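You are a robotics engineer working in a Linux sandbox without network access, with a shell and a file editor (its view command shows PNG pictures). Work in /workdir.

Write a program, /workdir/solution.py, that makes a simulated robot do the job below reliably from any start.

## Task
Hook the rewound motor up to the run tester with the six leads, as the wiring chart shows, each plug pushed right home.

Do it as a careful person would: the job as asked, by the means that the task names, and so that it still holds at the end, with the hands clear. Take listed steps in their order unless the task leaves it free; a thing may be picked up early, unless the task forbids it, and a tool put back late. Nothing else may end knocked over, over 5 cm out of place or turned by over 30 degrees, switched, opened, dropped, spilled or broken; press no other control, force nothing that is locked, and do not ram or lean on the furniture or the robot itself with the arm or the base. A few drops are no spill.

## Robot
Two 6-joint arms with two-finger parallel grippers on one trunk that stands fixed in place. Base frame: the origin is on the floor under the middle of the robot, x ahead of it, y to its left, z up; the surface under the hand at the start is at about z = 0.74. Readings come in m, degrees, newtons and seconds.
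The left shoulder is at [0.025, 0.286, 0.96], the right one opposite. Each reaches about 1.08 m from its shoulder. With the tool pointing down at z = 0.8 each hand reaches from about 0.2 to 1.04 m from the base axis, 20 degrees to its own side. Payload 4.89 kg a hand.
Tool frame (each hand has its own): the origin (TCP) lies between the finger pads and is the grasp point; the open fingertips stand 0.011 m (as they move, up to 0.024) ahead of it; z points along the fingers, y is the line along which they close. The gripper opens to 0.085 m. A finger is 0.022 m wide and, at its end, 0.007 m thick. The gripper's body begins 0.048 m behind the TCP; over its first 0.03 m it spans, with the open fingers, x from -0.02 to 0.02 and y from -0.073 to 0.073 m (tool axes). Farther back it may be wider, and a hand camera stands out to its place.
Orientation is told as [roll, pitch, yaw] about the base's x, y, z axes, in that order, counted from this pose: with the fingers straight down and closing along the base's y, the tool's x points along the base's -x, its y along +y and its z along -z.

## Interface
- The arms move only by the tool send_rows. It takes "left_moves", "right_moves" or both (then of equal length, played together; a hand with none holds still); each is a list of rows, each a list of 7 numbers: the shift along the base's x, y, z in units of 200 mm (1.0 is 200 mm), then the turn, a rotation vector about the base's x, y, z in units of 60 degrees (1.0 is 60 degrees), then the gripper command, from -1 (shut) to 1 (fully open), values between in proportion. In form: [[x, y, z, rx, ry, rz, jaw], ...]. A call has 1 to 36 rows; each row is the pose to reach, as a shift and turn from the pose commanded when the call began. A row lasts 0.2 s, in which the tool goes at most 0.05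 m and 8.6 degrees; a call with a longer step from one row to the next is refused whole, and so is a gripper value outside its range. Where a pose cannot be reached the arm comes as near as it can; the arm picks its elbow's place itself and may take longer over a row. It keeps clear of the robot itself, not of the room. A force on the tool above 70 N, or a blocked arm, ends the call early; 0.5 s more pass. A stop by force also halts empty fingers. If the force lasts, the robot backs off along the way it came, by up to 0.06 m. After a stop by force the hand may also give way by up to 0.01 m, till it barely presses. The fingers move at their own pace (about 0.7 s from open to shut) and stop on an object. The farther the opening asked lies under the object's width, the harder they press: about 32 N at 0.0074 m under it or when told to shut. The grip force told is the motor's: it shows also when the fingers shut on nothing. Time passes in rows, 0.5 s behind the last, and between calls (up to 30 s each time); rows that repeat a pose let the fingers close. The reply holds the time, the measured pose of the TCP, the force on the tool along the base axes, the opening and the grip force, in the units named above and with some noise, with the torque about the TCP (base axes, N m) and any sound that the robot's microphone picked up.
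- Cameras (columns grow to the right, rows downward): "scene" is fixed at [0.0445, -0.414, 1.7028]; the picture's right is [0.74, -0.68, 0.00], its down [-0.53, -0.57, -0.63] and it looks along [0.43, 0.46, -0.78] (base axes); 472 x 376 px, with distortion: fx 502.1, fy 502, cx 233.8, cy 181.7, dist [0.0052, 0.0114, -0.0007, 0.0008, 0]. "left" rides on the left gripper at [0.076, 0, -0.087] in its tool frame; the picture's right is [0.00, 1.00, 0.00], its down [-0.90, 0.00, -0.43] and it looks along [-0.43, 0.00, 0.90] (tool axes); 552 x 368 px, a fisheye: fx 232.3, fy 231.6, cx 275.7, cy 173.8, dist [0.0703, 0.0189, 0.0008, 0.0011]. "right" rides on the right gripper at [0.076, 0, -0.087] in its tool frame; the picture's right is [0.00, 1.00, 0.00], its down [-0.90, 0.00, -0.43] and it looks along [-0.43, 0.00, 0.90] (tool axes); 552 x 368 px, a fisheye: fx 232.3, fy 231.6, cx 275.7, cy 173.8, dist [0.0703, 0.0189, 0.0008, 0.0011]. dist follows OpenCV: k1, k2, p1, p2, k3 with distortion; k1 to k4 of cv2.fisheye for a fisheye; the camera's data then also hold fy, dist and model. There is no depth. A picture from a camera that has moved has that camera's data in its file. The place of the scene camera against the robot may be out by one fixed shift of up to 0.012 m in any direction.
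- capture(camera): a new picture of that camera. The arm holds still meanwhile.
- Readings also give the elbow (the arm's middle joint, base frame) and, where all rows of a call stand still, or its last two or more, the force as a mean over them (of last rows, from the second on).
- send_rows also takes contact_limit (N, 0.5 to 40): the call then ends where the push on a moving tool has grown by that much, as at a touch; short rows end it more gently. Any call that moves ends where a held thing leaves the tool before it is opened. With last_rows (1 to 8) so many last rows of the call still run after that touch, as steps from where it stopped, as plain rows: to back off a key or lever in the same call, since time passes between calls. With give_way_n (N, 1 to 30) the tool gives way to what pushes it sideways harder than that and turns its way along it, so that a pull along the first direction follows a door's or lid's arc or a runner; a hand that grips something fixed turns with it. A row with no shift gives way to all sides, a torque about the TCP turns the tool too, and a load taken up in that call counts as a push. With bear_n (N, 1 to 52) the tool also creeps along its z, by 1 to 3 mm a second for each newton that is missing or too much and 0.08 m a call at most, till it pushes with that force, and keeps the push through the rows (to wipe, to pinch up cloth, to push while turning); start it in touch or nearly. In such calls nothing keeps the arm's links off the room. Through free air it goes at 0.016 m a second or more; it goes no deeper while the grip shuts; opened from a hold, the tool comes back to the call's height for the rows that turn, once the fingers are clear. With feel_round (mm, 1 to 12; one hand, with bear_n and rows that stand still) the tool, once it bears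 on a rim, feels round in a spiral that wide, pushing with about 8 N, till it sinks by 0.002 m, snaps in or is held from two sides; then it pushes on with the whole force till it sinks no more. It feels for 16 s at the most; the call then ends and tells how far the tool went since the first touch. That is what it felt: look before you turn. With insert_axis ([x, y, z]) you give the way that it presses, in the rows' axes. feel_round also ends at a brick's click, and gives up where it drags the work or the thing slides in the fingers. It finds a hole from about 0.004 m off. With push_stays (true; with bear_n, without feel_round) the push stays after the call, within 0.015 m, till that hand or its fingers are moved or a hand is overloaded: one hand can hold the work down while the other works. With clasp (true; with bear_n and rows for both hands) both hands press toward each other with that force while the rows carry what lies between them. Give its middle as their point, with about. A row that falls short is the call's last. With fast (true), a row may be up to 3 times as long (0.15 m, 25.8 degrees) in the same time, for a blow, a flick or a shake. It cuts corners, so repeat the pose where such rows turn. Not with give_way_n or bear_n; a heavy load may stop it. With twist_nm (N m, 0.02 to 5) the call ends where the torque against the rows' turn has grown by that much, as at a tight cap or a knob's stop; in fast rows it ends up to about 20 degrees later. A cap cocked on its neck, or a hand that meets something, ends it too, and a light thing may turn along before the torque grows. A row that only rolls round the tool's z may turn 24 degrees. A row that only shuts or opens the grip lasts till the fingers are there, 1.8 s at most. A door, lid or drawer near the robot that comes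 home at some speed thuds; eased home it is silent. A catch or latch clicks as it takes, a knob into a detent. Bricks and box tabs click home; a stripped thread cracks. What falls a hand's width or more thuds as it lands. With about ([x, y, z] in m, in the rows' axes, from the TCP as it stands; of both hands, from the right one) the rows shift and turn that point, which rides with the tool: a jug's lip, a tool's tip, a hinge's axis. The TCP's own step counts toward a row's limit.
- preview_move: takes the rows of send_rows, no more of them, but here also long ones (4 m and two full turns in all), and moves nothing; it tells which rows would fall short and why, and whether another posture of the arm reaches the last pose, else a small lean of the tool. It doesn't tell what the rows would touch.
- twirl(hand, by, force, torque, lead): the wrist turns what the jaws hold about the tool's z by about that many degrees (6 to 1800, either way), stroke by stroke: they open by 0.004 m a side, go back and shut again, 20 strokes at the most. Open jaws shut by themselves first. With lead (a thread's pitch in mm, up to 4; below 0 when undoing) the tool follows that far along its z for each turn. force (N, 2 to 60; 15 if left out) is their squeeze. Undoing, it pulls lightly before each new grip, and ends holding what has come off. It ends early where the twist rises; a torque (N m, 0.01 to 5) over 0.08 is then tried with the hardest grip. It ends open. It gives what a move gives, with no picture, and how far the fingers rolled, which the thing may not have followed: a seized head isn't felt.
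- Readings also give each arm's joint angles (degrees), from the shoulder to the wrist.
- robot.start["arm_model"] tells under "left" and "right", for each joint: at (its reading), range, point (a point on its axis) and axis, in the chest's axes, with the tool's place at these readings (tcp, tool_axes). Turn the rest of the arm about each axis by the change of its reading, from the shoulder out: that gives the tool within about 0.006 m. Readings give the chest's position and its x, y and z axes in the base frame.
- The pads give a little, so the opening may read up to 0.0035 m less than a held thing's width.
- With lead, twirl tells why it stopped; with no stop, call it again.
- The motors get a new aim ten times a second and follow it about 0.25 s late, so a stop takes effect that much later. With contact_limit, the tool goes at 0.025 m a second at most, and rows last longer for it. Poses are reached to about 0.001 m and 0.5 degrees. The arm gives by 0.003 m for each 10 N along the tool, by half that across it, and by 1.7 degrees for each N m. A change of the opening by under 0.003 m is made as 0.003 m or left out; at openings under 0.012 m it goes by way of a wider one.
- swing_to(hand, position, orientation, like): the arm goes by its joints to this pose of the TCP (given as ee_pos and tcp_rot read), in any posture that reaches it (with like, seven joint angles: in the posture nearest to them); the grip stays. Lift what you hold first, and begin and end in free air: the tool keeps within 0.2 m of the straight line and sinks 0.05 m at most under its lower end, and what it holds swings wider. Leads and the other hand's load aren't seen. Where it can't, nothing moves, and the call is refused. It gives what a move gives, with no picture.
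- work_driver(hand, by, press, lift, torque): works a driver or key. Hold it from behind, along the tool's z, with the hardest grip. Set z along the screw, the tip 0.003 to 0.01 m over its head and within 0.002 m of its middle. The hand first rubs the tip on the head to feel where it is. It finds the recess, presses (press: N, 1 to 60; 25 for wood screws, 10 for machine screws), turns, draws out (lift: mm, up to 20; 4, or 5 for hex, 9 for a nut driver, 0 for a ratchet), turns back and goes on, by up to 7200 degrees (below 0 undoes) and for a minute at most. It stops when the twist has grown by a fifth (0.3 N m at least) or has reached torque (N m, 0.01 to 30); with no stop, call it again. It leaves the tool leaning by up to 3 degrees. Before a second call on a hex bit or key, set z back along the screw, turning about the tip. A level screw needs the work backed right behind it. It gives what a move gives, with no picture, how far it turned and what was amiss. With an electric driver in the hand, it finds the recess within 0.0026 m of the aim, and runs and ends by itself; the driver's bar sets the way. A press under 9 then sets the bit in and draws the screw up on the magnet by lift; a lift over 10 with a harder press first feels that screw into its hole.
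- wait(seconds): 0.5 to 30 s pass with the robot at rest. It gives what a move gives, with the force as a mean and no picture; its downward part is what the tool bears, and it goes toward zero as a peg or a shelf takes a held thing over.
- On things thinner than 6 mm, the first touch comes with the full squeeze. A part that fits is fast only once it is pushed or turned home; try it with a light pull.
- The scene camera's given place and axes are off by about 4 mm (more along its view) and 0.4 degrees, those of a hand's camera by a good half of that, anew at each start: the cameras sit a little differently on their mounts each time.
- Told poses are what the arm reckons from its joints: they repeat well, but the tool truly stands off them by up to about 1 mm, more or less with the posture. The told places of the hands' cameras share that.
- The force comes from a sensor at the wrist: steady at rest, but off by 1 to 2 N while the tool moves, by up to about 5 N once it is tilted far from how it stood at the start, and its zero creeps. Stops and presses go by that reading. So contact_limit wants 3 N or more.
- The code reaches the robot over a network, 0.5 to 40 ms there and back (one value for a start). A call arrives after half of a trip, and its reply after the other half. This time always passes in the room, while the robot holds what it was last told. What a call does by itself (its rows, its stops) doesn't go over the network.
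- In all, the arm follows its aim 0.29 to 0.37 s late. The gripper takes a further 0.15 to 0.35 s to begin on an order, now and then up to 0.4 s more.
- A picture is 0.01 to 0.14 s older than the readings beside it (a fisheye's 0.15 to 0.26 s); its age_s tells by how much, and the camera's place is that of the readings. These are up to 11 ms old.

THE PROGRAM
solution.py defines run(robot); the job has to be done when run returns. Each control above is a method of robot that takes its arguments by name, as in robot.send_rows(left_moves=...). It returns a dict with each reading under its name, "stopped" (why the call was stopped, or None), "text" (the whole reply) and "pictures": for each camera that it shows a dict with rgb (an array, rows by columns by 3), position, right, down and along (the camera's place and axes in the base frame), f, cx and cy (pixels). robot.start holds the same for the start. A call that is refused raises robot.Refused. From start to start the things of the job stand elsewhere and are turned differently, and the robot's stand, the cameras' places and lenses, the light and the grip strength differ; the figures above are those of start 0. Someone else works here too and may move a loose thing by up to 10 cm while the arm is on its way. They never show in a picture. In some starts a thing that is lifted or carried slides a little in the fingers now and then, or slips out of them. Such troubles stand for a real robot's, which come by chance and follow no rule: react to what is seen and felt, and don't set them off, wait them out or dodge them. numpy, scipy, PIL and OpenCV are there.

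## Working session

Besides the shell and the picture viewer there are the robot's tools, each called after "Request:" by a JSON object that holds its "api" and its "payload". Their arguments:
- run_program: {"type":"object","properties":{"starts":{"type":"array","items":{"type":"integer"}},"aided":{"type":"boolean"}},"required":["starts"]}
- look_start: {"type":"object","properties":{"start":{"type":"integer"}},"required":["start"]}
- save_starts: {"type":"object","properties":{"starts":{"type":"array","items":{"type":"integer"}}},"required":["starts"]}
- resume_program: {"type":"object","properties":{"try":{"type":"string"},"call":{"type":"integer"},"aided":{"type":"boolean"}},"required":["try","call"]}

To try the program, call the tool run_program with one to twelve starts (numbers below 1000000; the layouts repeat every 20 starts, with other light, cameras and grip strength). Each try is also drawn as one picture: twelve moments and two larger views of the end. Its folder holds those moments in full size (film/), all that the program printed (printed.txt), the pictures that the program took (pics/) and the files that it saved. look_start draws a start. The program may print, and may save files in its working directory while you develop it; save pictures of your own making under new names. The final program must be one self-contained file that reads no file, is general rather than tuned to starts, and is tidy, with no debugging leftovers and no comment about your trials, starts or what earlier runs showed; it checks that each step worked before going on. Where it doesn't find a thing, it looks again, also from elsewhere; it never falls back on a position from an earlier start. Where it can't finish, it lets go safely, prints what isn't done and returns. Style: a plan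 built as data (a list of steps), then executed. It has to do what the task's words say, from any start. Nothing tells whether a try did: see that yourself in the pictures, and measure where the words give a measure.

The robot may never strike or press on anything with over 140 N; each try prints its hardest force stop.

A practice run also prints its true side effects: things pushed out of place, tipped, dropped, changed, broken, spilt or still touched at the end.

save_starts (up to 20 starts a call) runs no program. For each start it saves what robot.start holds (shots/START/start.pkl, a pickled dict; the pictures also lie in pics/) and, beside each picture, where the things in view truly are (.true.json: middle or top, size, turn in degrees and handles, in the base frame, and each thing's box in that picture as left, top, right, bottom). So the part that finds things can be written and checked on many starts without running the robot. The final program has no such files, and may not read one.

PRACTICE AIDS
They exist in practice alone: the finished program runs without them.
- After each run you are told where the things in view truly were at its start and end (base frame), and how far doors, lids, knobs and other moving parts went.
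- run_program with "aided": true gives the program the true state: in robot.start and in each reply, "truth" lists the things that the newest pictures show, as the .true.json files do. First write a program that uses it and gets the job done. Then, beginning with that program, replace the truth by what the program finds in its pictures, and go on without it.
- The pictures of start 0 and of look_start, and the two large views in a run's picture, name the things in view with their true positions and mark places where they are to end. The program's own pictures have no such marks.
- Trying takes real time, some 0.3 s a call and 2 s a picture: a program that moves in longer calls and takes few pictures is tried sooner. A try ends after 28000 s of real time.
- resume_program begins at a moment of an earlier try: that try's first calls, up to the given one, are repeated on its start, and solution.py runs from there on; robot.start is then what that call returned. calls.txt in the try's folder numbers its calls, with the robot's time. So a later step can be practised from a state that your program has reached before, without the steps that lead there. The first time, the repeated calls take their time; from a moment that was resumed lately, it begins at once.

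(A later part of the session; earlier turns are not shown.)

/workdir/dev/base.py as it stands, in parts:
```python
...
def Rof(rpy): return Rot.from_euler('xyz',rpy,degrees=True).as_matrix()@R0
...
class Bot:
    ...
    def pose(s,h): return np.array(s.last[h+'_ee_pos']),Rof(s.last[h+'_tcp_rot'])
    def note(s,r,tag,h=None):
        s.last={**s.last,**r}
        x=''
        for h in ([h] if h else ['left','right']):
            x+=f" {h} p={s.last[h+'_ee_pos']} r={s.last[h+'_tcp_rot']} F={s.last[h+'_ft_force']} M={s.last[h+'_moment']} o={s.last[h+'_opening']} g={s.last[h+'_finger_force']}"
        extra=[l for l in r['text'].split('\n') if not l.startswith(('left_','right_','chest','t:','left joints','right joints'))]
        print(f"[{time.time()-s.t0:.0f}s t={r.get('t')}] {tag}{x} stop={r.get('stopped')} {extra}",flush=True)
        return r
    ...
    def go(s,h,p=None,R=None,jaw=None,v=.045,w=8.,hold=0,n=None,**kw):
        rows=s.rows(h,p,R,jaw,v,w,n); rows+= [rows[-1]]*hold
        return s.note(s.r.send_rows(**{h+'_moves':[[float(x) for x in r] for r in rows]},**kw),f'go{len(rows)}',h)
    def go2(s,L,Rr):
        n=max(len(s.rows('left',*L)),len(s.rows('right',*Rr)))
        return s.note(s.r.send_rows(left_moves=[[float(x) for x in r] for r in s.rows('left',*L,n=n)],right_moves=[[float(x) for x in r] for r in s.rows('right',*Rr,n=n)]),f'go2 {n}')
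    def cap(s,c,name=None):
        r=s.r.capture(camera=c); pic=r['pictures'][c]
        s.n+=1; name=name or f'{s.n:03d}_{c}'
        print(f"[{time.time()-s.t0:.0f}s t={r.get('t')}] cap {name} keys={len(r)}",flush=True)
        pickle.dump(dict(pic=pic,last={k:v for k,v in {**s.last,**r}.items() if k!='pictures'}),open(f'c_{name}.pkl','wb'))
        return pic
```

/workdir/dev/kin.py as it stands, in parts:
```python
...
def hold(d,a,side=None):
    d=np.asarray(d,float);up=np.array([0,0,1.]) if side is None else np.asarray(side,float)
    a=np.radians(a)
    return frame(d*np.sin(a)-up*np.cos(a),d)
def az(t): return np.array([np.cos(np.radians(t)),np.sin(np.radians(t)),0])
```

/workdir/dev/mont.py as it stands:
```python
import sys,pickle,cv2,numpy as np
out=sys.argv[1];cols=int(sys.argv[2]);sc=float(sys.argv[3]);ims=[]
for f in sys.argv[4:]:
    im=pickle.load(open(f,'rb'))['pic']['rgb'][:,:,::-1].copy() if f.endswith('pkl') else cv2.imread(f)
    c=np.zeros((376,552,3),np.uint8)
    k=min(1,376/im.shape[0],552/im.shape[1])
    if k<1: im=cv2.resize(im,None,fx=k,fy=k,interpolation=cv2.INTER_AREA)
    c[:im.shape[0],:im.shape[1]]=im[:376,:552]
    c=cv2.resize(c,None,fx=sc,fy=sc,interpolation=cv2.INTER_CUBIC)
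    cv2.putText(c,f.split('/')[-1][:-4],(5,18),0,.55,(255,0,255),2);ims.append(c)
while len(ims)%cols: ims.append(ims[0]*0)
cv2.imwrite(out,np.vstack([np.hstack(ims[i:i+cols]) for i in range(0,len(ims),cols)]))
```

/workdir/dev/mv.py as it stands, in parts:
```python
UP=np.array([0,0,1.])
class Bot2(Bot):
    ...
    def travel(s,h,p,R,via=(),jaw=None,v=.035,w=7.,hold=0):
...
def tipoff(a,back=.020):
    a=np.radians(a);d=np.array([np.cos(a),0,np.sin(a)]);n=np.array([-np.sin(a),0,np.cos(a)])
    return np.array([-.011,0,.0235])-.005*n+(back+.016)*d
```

Request:
{"api": "resume_program", "payload": {"try": "runs/003_start0", "call": 26}}

```text
start 0: the program ran to its end; ended at 48 s after 17 calls; force stops 0; side effects: test lead1 b is still touched; picture: runs/004_start0/film.png
truly, at the start (base frame, m): red lead middle [0.454, -0.227, 0.743]; red plug middle [0.393, -0.089, 0.746], turned 16.0 degrees; red plug middle [0.431, -0.077, 0.746], turned -165.0 degrees; yellow lead middle [0.382, 0.259, 0.743]; yellow plug middle [0.337, 0.118, 0.746], turned 34.0 degrees; yellow plug middle [0.316, 0.122, 0.746], turned 164.0 degrees; blue lead middle [0.61, -0.378, 0.742]; blue plug middle [0.46, -0.392, 0.746], turned -93.0 degrees; blue plug middle [0.461, -0.352, 0.746], turned 89.0 degrees; green lead middle [0.406, 0.149, 0.743]; green plug middle [0.455, 0.005, 0.746], turned 10.0 degrees; green plug middle [0.416, 0.001, 0.746], turned 9.0 degrees; white lead middle [0.399, -0.128, 0.742]; white plug middle [0.322, 0.002, 0.746], turned -157.0 degrees; white plug middle [0.358, 0.018, 0.746], turned 25.0 degrees; white lead middle [0.478, 0.408, 0.742]
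truly, at the end (base frame, m): red lead middle [0.459, -0.144, 0.753]; red plug middle [0.384, -0.077, 0.746], turned 0.0 degrees; red plug middle [0.498, 0.002, 0.792], turned -71.0 degrees; yellow lead middle [0.382, 0.259, 0.743]; blue lead middle [0.61, -0.378, 0.742]; blue plug middle [0.461, -0.352, 0.746], turned 89.0 degrees; green lead middle [0.406, 0.149, 0.743]; green plug middle [0.455, 0.005, 0.746], turned 10.0 degrees; green plug middle [0.416, 0.001, 0.746], turned 9.0 degrees; white lead middle [0.398, -0.128, 0.742]; white plug middle [0.322, 0.002, 0.746], turned -157.0 degrees; white plug middle [0.358, 0.018, 0.746], turned 23.0 degrees; white lead middle [0.478, 0.408, 0.742]; white plug middle [0.332, 0.444, 0.746], turned -112.0 degrees; white plug middle [0.347, 0.481, 0.746], turned 69.0 degrees; run tester middle [0.591, -0.07, 0.8], turned -78.0 degrees
', 'right_joint angles', 'right_elbow', "left joints allow a turn about the tool's z of", 'chest position', 'chest axes', 'pictures', 'arm_model'])
[2s t=33.2] go1 right p=[0.4435, -0.1383, 0.8176] r=[-2.4, 44.9, -87.6] F=[1.9, 1.0, -1.9] M=[0.12, 0.17, 0.23] o=0.0852 g=0.0 stop=None []
[4s t=34.1] go1 left p=[0.4625, -0.0069, 0.8106] r=[-0.4, 40.6, -167.1] F=[-3.8, 0.3, -0.2] M=[-0.07, -0.49, -0.01] o=0.012 g=31.6 stop=None []
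[7s t=35.0] go1 left p=[0.459, -0.0082, 0.8115] r=[0.3, 39.8, -166.6] F=[-2.0, 0.6, -1.8] M=[-0.11, -0.41, -0.06] o=0.012 g=31.9 stop=None []
[15s t=37.7] go10 left p=[0.4672, -0.0062, 0.8124] r=[-0.1, 40.1, -167.3] F=[-6.4, 0.6, -1.7] M=[-0.11, -0.47, -0.01] o=0.012 g=32.0 stop=None []
RES 0.002 0.006051909196444243 4.054205520268472e-05 0.002327291880152016
[16s t=None] cap 001_left keys=4
[16s t=None] cap 002_right keys=4
[19s t=38.9] go2 left p=[0.4691, -0.0057, 0.8121] r=[-0.2, 40.1, -167.3] F=[-6.3, 1.4, -1.6] M=[-0.08, -0.39, 0.05] o=0.012 g=31.9 stop=None []
depth 8 0.008015687846708155
[21s t=40.0] go2 left p=[0.471, -0.0052, 0.8124] r=[0.0, 39.6, -167.0] F=[-6.3, 1.3, -0.8] M=[-0.05, -0.46, 0.05] o=0.012 g=31.4 stop=None []
depth 10 0.009979466496971994
[24s t=41.2] go2 left p=[0.4724, -0.0051, 0.8123] r=[0.0, 40.1, -166.9] F=[-7.4, 1.2, -2.2] M=[-0.1, -0.37, 0.02] o=0.012 g=31.6 stop=None []
depth 12 0.011366079693105722
[27s t=42.3] go2 left p=[0.4737, -0.0048, 0.8124] r=[-0.1, 39.8, -167.0] F=[-10.6, 1.7, -3.2] M=[-0.16, -0.23, 0.03] o=0.012 g=31.7 stop=None []
depth 14 0.01270024609362971
[29s t=43.4] go2 left p=[0.4768, -0.0038, 0.8124] r=[0.0, 39.9, -166.9] F=[-12.5, 1.1, -1.5] M=[-0.12, -0.28, 0.06] o=0.012 g=31.5 stop=None []
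depth 16 0.015945744348807796
[32s t=44.5] go2 left p=[0.4785, -0.0034, 0.8125] r=[0.0, 39.7, -167.0] F=[-12.6, 0.0, -2.9] M=[-0.17, -0.2, 0.01] o=0.012 g=32.1 stop=None ['heard: snap']
depth 18 0.017692153880680222
[34s t=45.6] go2 left p=[0.4784, -0.0035, 0.8124] r=[0.0, 40.2, -166.9] F=[-19.7, 1.9, -0.8] M=[-0.15, -0.04, 0.02] o=0.012 g=32.1 stop=None []
depth 20 0.017572221768767323
[38s t=46.7] go2 left p=[0.4814, -0.002, 0.8124] r=[0.1, 39.6, -167.4] F=[-23.5, 1.2, -0.6] M=[-0.06, -0.1, 0.07] o=0.012 g=31.6 stop=None []
depth 22 0.020832758544638827
[41s t=47.9] go2 left p=[0.4843, -0.0014, 0.8123] r=[-0.3, 40.1, -167.0] F=[-25.0, 5.0, -0.6] M=[-0.02, -0.08, 0.07] o=0.012 g=31.5 stop=None []
depth 24 0.023793402365122344
[42s t=None] cap 003_left keys=4
[42s t=None] cap 004_right keys=4
```

```bash
cd /workdir; R=runs/004_start0;  python3 dev/mont.py tmp/m.png 2 1.6 $R/c_0*.pkl; head -c 600 $R/printed.txt
```

```text
dict_keys(['stopped', 'text', 't', 'left_ee_pos', 'left_tcp_rot', 'left_ft_force', 'left_mean force', 'left_moment', 'left_opening', 'left_finger_force', 'left_joint angles', 'left_elbow', 'right_ee_pos', 'right_tcp_rot', 'right_ft_force', 'right_mean force', 'right_moment', 'right_opening', 'right_finger_force', 'right_joint angles', 'right_elbow', "left joints allow a turn about the tool's z of", 'chest position', 'chest axes', 'pictures', 'arm_model'])
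[2s t=33.2] go1 right p=[0.4435, -0.1383, 0.8176] r=[-2.4, 44.9, -87.6] F=[1.9, 1.0, -1.9] M=[0.12, 0.17, 0.23] o=0.0852 g=0.0 stop=None []
```

View /workdir/tmp/m.png

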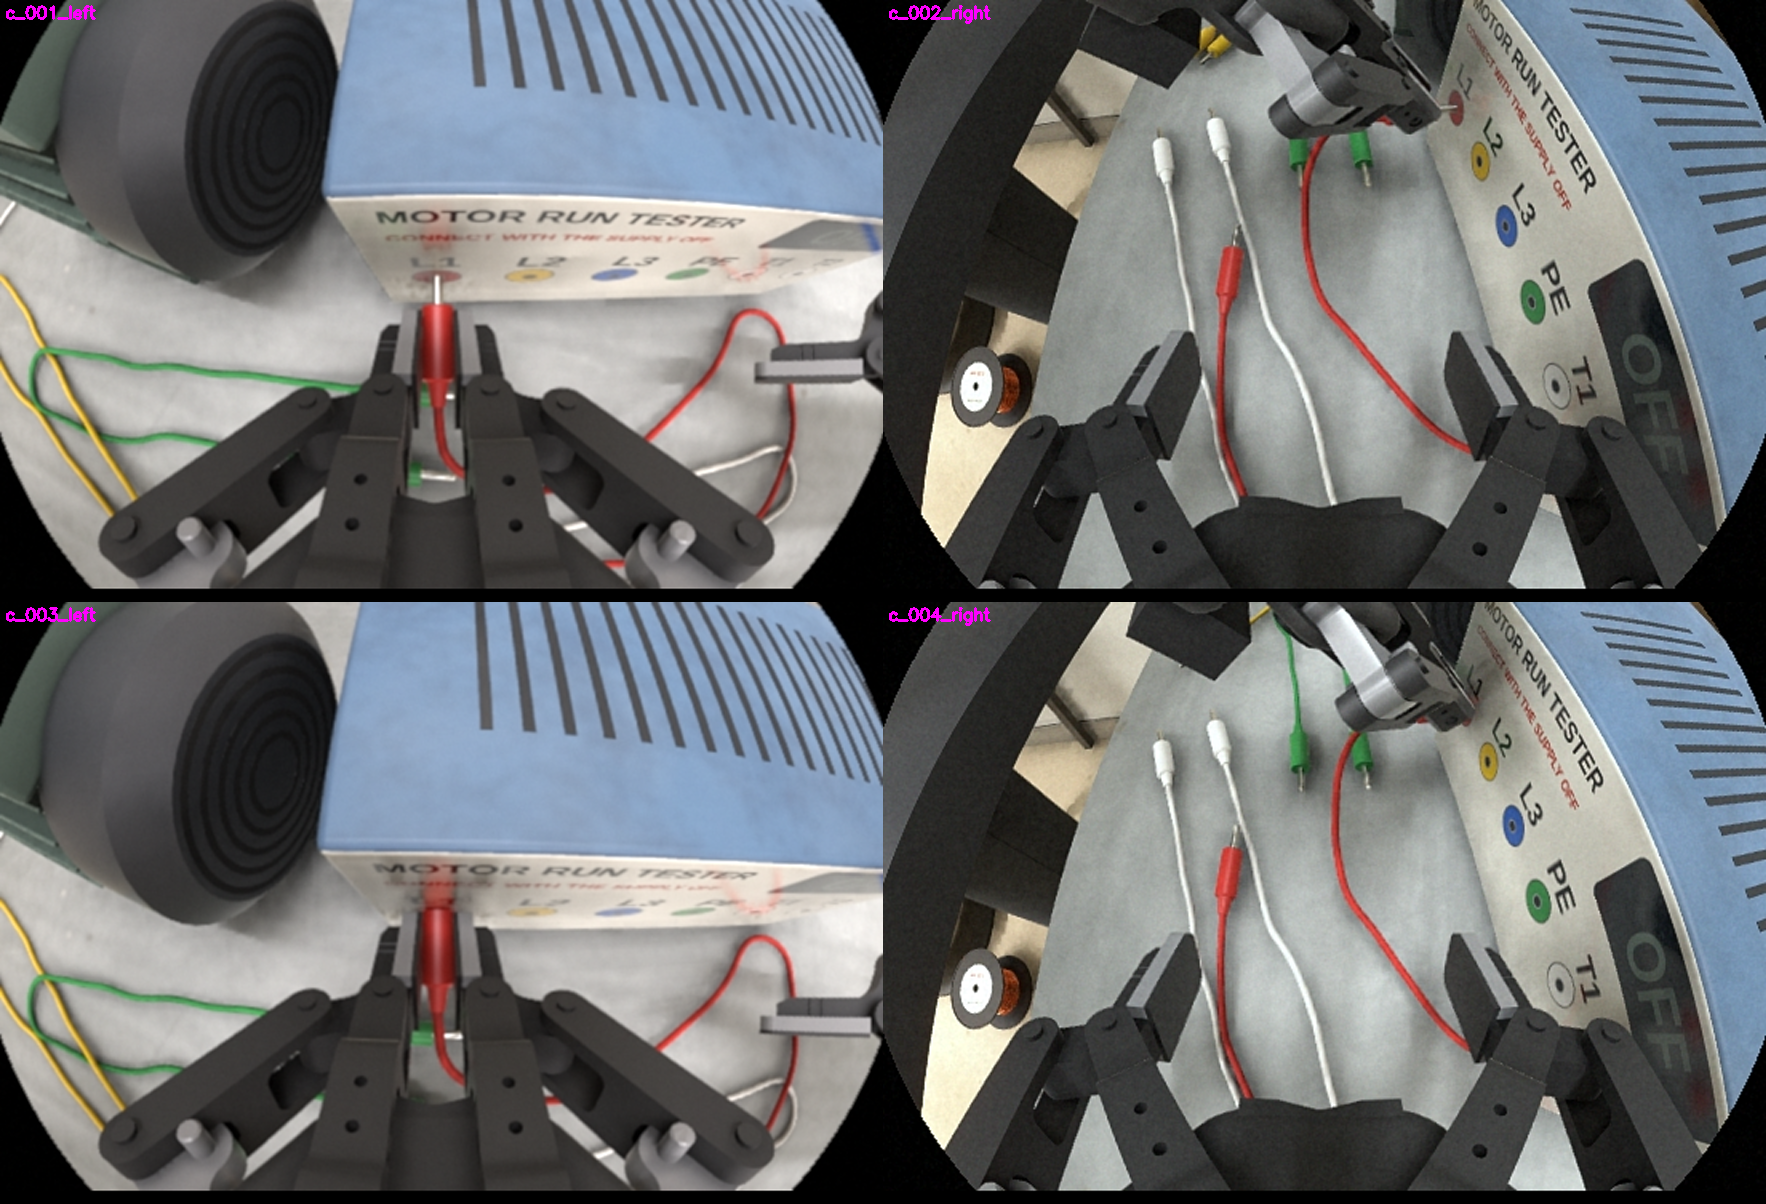

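```bash
cd /workdir; tail -5 runs/004_start0/calls.txt; cat > dev/e4.py <<'E'
def pick(b,h,c,t,a):
    d=az(t);R=hold(d,a);tip=np.array(c)+.027*d;p=tip-R@tipoff(a)
    b.travel(h,p+.04*UP,R,jaw=-.5,hold=2,via=[p+.1*UP]);b.cap(h)
    b.go(h,p+.005*UP,R)
    b.go(h,p-.005*UP,R,v=.002,contact_limit=4)
    print('touch dz',b.pose(h)[0]-p)
    b.go(h,b.pose(h)[0]+.0005*UP,R)
    b.go(h,jaw=-1,hold=1);b.cap(h)
    return p
def run(robot):
    b=Bot2(robot)
    h='left';b.jaw['left']=-1
    b.go(h,jaw=-.45,hold=1)
    p,R=b.pose(h);b.go(h,p-.07*R[:,2]);b.cap(h);b.cap('right')
    b.travel('right',[.40,-.42,1.0],Rof([0,0,0]),via=[[.40,-.2,.9]])
    a=45
    p=pick(b,h,[.384,-.077,.746],90,a)
    d=-UP;R=hold(d,a,-az(300));S=np.array([.5259,.2313,.886]);q=S-R@tipoff(a)
    b.travel(h,q+.05*UP,R,via=[p+.15*UP,[.45,.15,1.0]],hold=2);b.cap(h);b.cap('scene')
    b.go(h,q+.006*UP,R,hold=1);b.cap(h)
    b.go(h,None,R,bear_n=20,feel_round=4,insert_axis=[0,0,-1],hold=1)
    print(b.pose(h)[0]-q);b.cap(h)
    b.go(h,jaw=-.45,hold=1)
    p,R=b.pose(h);b.go(h,p-.08*R[:,2],hold=1);b.cap(h);b.cap('scene')
    b.travel(h,[.52,.1,1.0],Rof([0,0,0]),hold=2);b.cap(h);b.cap('scene')
E
cat dev/base.py dev/st.py dev/kin.py dev/mv.py dev/e4.py > solution.py
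```

```text
39 45.6 s send_rows
40 46.7 s send_rows
41 47.9 s send_rows
42 47.9 s capture
43 47.9 s capture
```

Request:
{"api": "resume_program", "payload": {"try": "runs/004_start0", "call": 38}}

```text
start 0: the program ran to its end; ended at 84 s after 26 calls; force stops 0; side effects: none; picture: runs/005_start0/film.png
truly, at the start (base frame, m): red lead middle [0.454, -0.227, 0.743]; red plug middle [0.393, -0.089, 0.746], turned 16.0 degrees; red plug middle [0.431, -0.077, 0.746], turned -165.0 degrees; yellow lead middle [0.382, 0.259, 0.743]; yellow plug middle [0.337, 0.118, 0.746], turned 34.0 degrees; yellow plug middle [0.316, 0.122, 0.746], turned 164.0 degrees; blue lead middle [0.61, -0.378, 0.742]; blue plug middle [0.46, -0.392, 0.746], turned -93.0 degrees; blue plug middle [0.461, -0.352, 0.746], turned 89.0 degrees; green lead middle [0.406, 0.149, 0.743]; green plug middle [0.455, 0.005, 0.746], turned 10.0 degrees; green plug middle [0.416, 0.001, 0.746], turned 9.0 degrees; white lead middle [0.399, -0.128, 0.742]; white plug middle [0.322, 0.002, 0.746], turned -157.0 degrees; white plug middle [0.358, 0.018, 0.746], turned 25.0 degrees; white lead middle [0.478, 0.408, 0.742]
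truly, at the end (base frame, m): red lead middle [0.446, 0.13, 0.823]; red plug middle [0.527, 0.232, 0.902], turned -44.0 degrees; red plug middle [0.493, 0.0, 0.792], turned 93.0 degrees; yellow lead middle [0.382, 0.259, 0.743]; yellow plug middle [0.337, 0.118, 0.746], turned 34.0 degrees; yellow plug middle [0.316, 0.122, 0.746], turned 164.0 degrees; blue lead middle [0.61, -0.378, 0.742]; blue plug middle [0.46, -0.392, 0.746], turned -93.0 degrees; blue plug middle [0.461, -0.352, 0.746], turned 89.0 degrees; green lead middle [0.406, 0.149, 0.743]; green plug middle [0.455, 0.005, 0.746], turned 10.0 degrees; green plug middle [0.416, 0.001, 0.746], turned 9.0 degrees; white lead middle [0.398, -0.128, 0.742]; white plug middle [0.322, 0.002, 0.746], turned -157.0 degrees; white plug middle [0.358, 0.018, 0.746], turned -157.0 degrees; white lead middle [0.478, 0.408, 0.742]
p=None []
[9s t=None] cap 003_left keys=4
[9s t=56.2] go1 left p=[0.3842, -0.0954, 0.7705] r=[0.0, 45.1, -89.9] F=[-0.8, 0.0, -1.4] M=[0.09, -0.11, -0.05] o=0.0208 g=0.1 stop=None []
[13s t=57.7] go6 left p=[0.384, -0.0951, 0.7673] r=[0.1, 45.1, -89.8] F=[-1.4, 0.1, 0.9] M=[0.13, -0.18, -0.07] o=0.0204 g=0.1 stop=stopped in row 5 (left hand): the force on the tool changed by as much as was asked; the commanded pose now lies on the row's line, as far along as the tool got ["stopped in row 5 (left hand): the force on the tool changed by as much as was asked; the commanded pose now lies on the row's line, as far along as the tool got"]
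touch dz [ 0.         -0.00026117  0.00190482]
[16s t=58.6] go1 left p=[0.384, -0.095, 0.7675] r=[-0.3, 44.7, -90.6] F=[-1.1, -0.1, -0.5] M=[0.13, -0.14, -0.05] o=0.0204 g=0.0 stop=None []
[20s t=60.2] go2 left p=[0.3839, -0.095, 0.7675] r=[-0.4, 44.7, -90.6] F=[-1.2, -0.3, -0.9] M=[0.09, -0.14, -0.07] o=0.0116 g=31.5 stop=None []
[21s t=None] cap 004_left keys=4
[37s t=64.7] travel19 left p=[0.5166, 0.2489, 0.9811] r=[0.5, -44.8, -60.3] F=[-1.2, 0.4, -0.4] M=[-0.14, -0.17, 0.05] o=0.0116 g=32.0 stop=None []
[38s t=None] cap 005_left keys=4
[39s t=None] cap 006_scene keys=4
[43s t=65.9] go2 left p=[0.5154, 0.2475, 0.9374] r=[-0.2, -45.0, -59.9] F=[-1.4, 0.3, 2.9] M=[-0.23, -0.13, -0.01] o=0.0116 g=32.2 stop=None []
[44s t=None] cap 007_left keys=4
[78s t=76.6] go2 left p=[0.5149, 0.2511, 0.9167] r=[1.7, -49.8, -60.0] F=[-0.9, -0.1, 2.4] M=[-0.2, -0.14, 0.02] o=0.0116 g=31.8 stop=stopped in row 2 (left hand): it sank and bears again, or is held from two sides; the commanded pose is now the measured one ['the left tool went since the first touch: [-0.0004, 0.0034, -0.0209]', 'heard: snap', 'stopped in row 2 (left hand): it sank and bears again, or is held from two sides; the commanded pose is now the measured one']
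[-0.00130241  0.00300328 -0.01413883]
[79s t=None] cap 008_left keys=4
[82s t=78.0] go2 left p=[0.5149, 0.251, 0.9167] r=[1.5, -49.3, -59.8] F=[-1.2, 0.5, 0.1] M=[-0.14, -0.13, 0.05] o=0.0236 g=0.1 stop=None []
[83s t=79.3] go3 left p=[0.4829, 0.3022, 0.9683] r=[1.5, -49.3, -59.8] F=[-1.1, 0.6, -0.4] M=[-0.17, -0.17, 0.03] o=0.0236 g=0.0 stop=None []
[84s t=None] cap 009_left keys=4
[84s t=None] cap 010_scene keys=4
[88s t=83.5] travel17 left p=[0.5198, 0.1, 1.0003] r=[0.0, -0.3, 0.0] F=[-0.1, 0.3, 0.0] M=[-0.03, 0.0, -0.01] o=0.0236 g=0.0 stop=None []
[89s t=None] cap 011_left keys=4
[89s t=None] cap 012_scene keys=4
```

```bash
cd /workdir; R=runs/005_start0;  python3 dev/mont.py tmp/m.png 3 1.2 $R/c_0*.pkl
```

```text
(no output)
```

View /workdir/tmp/m.png

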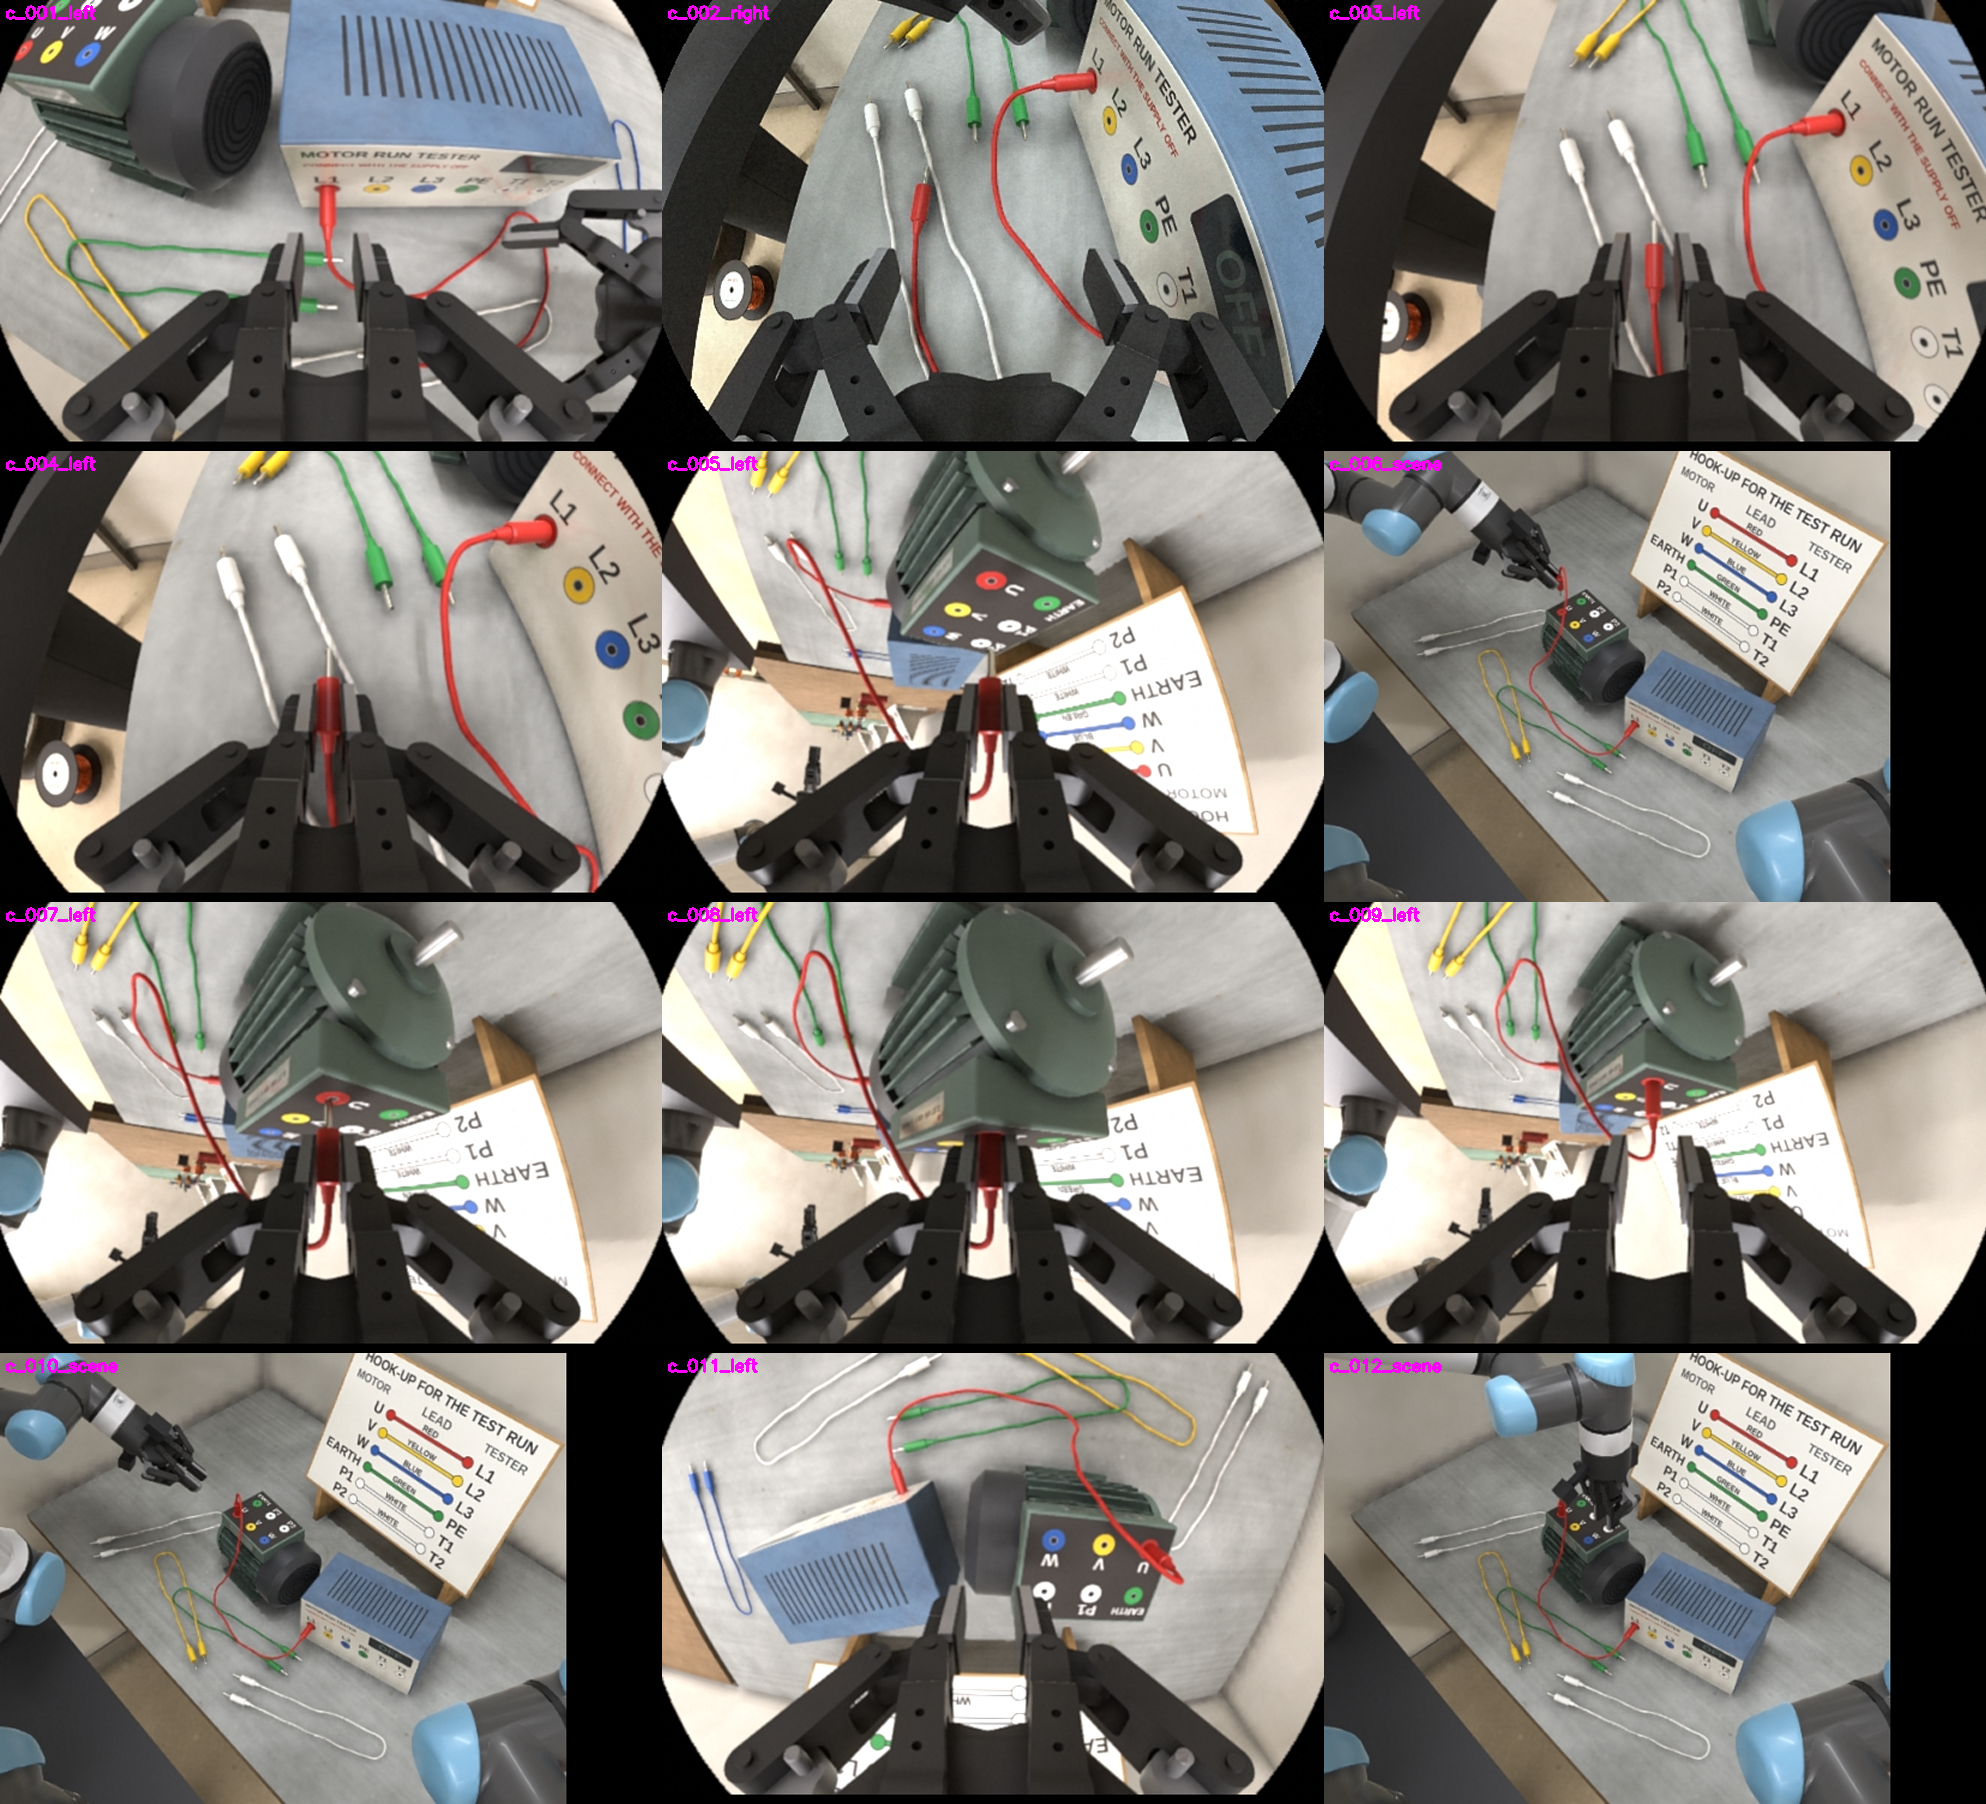

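```bash
cd /workdir; cat > dev/e5.py <<'E'
def run(robot):
    b=Bot2(robot)
    b.go2(([.44,.20,1.03],Rof([0,0,0])),([.44,-.20,1.03],Rof([0,0,0])))
    b.note(robot.wait(seconds=.5),'w')
    b.cap('left');b.cap('right')
    b.go2(([.56,.26,1.03],Rof([0,0,0])),([.56,-.26,1.03],Rof([0,0,0])))
    b.note(robot.wait(seconds=.5),'w')
    b.cap('left');b.cap('right')
    b.go2(([.40,.20,.99],Rof([0,20,0])),([.40,-.20,.99],Rof([0,20,0])))
    b.note(robot.wait(seconds=.5),'w')
    b.cap('left');b.cap('right')
    pickle.dump(robot.start,open('start.pkl','wb'))
E
cat dev/base.py dev/st.py dev/kin.py dev/mv.py dev/e5.py | sed 's/^        print(f"\[{time.time()-s.t0:.0f}s t={r.get(.t.)}\] {tag}.*/        pass/' > solution.py
```

```text
(no output)
```

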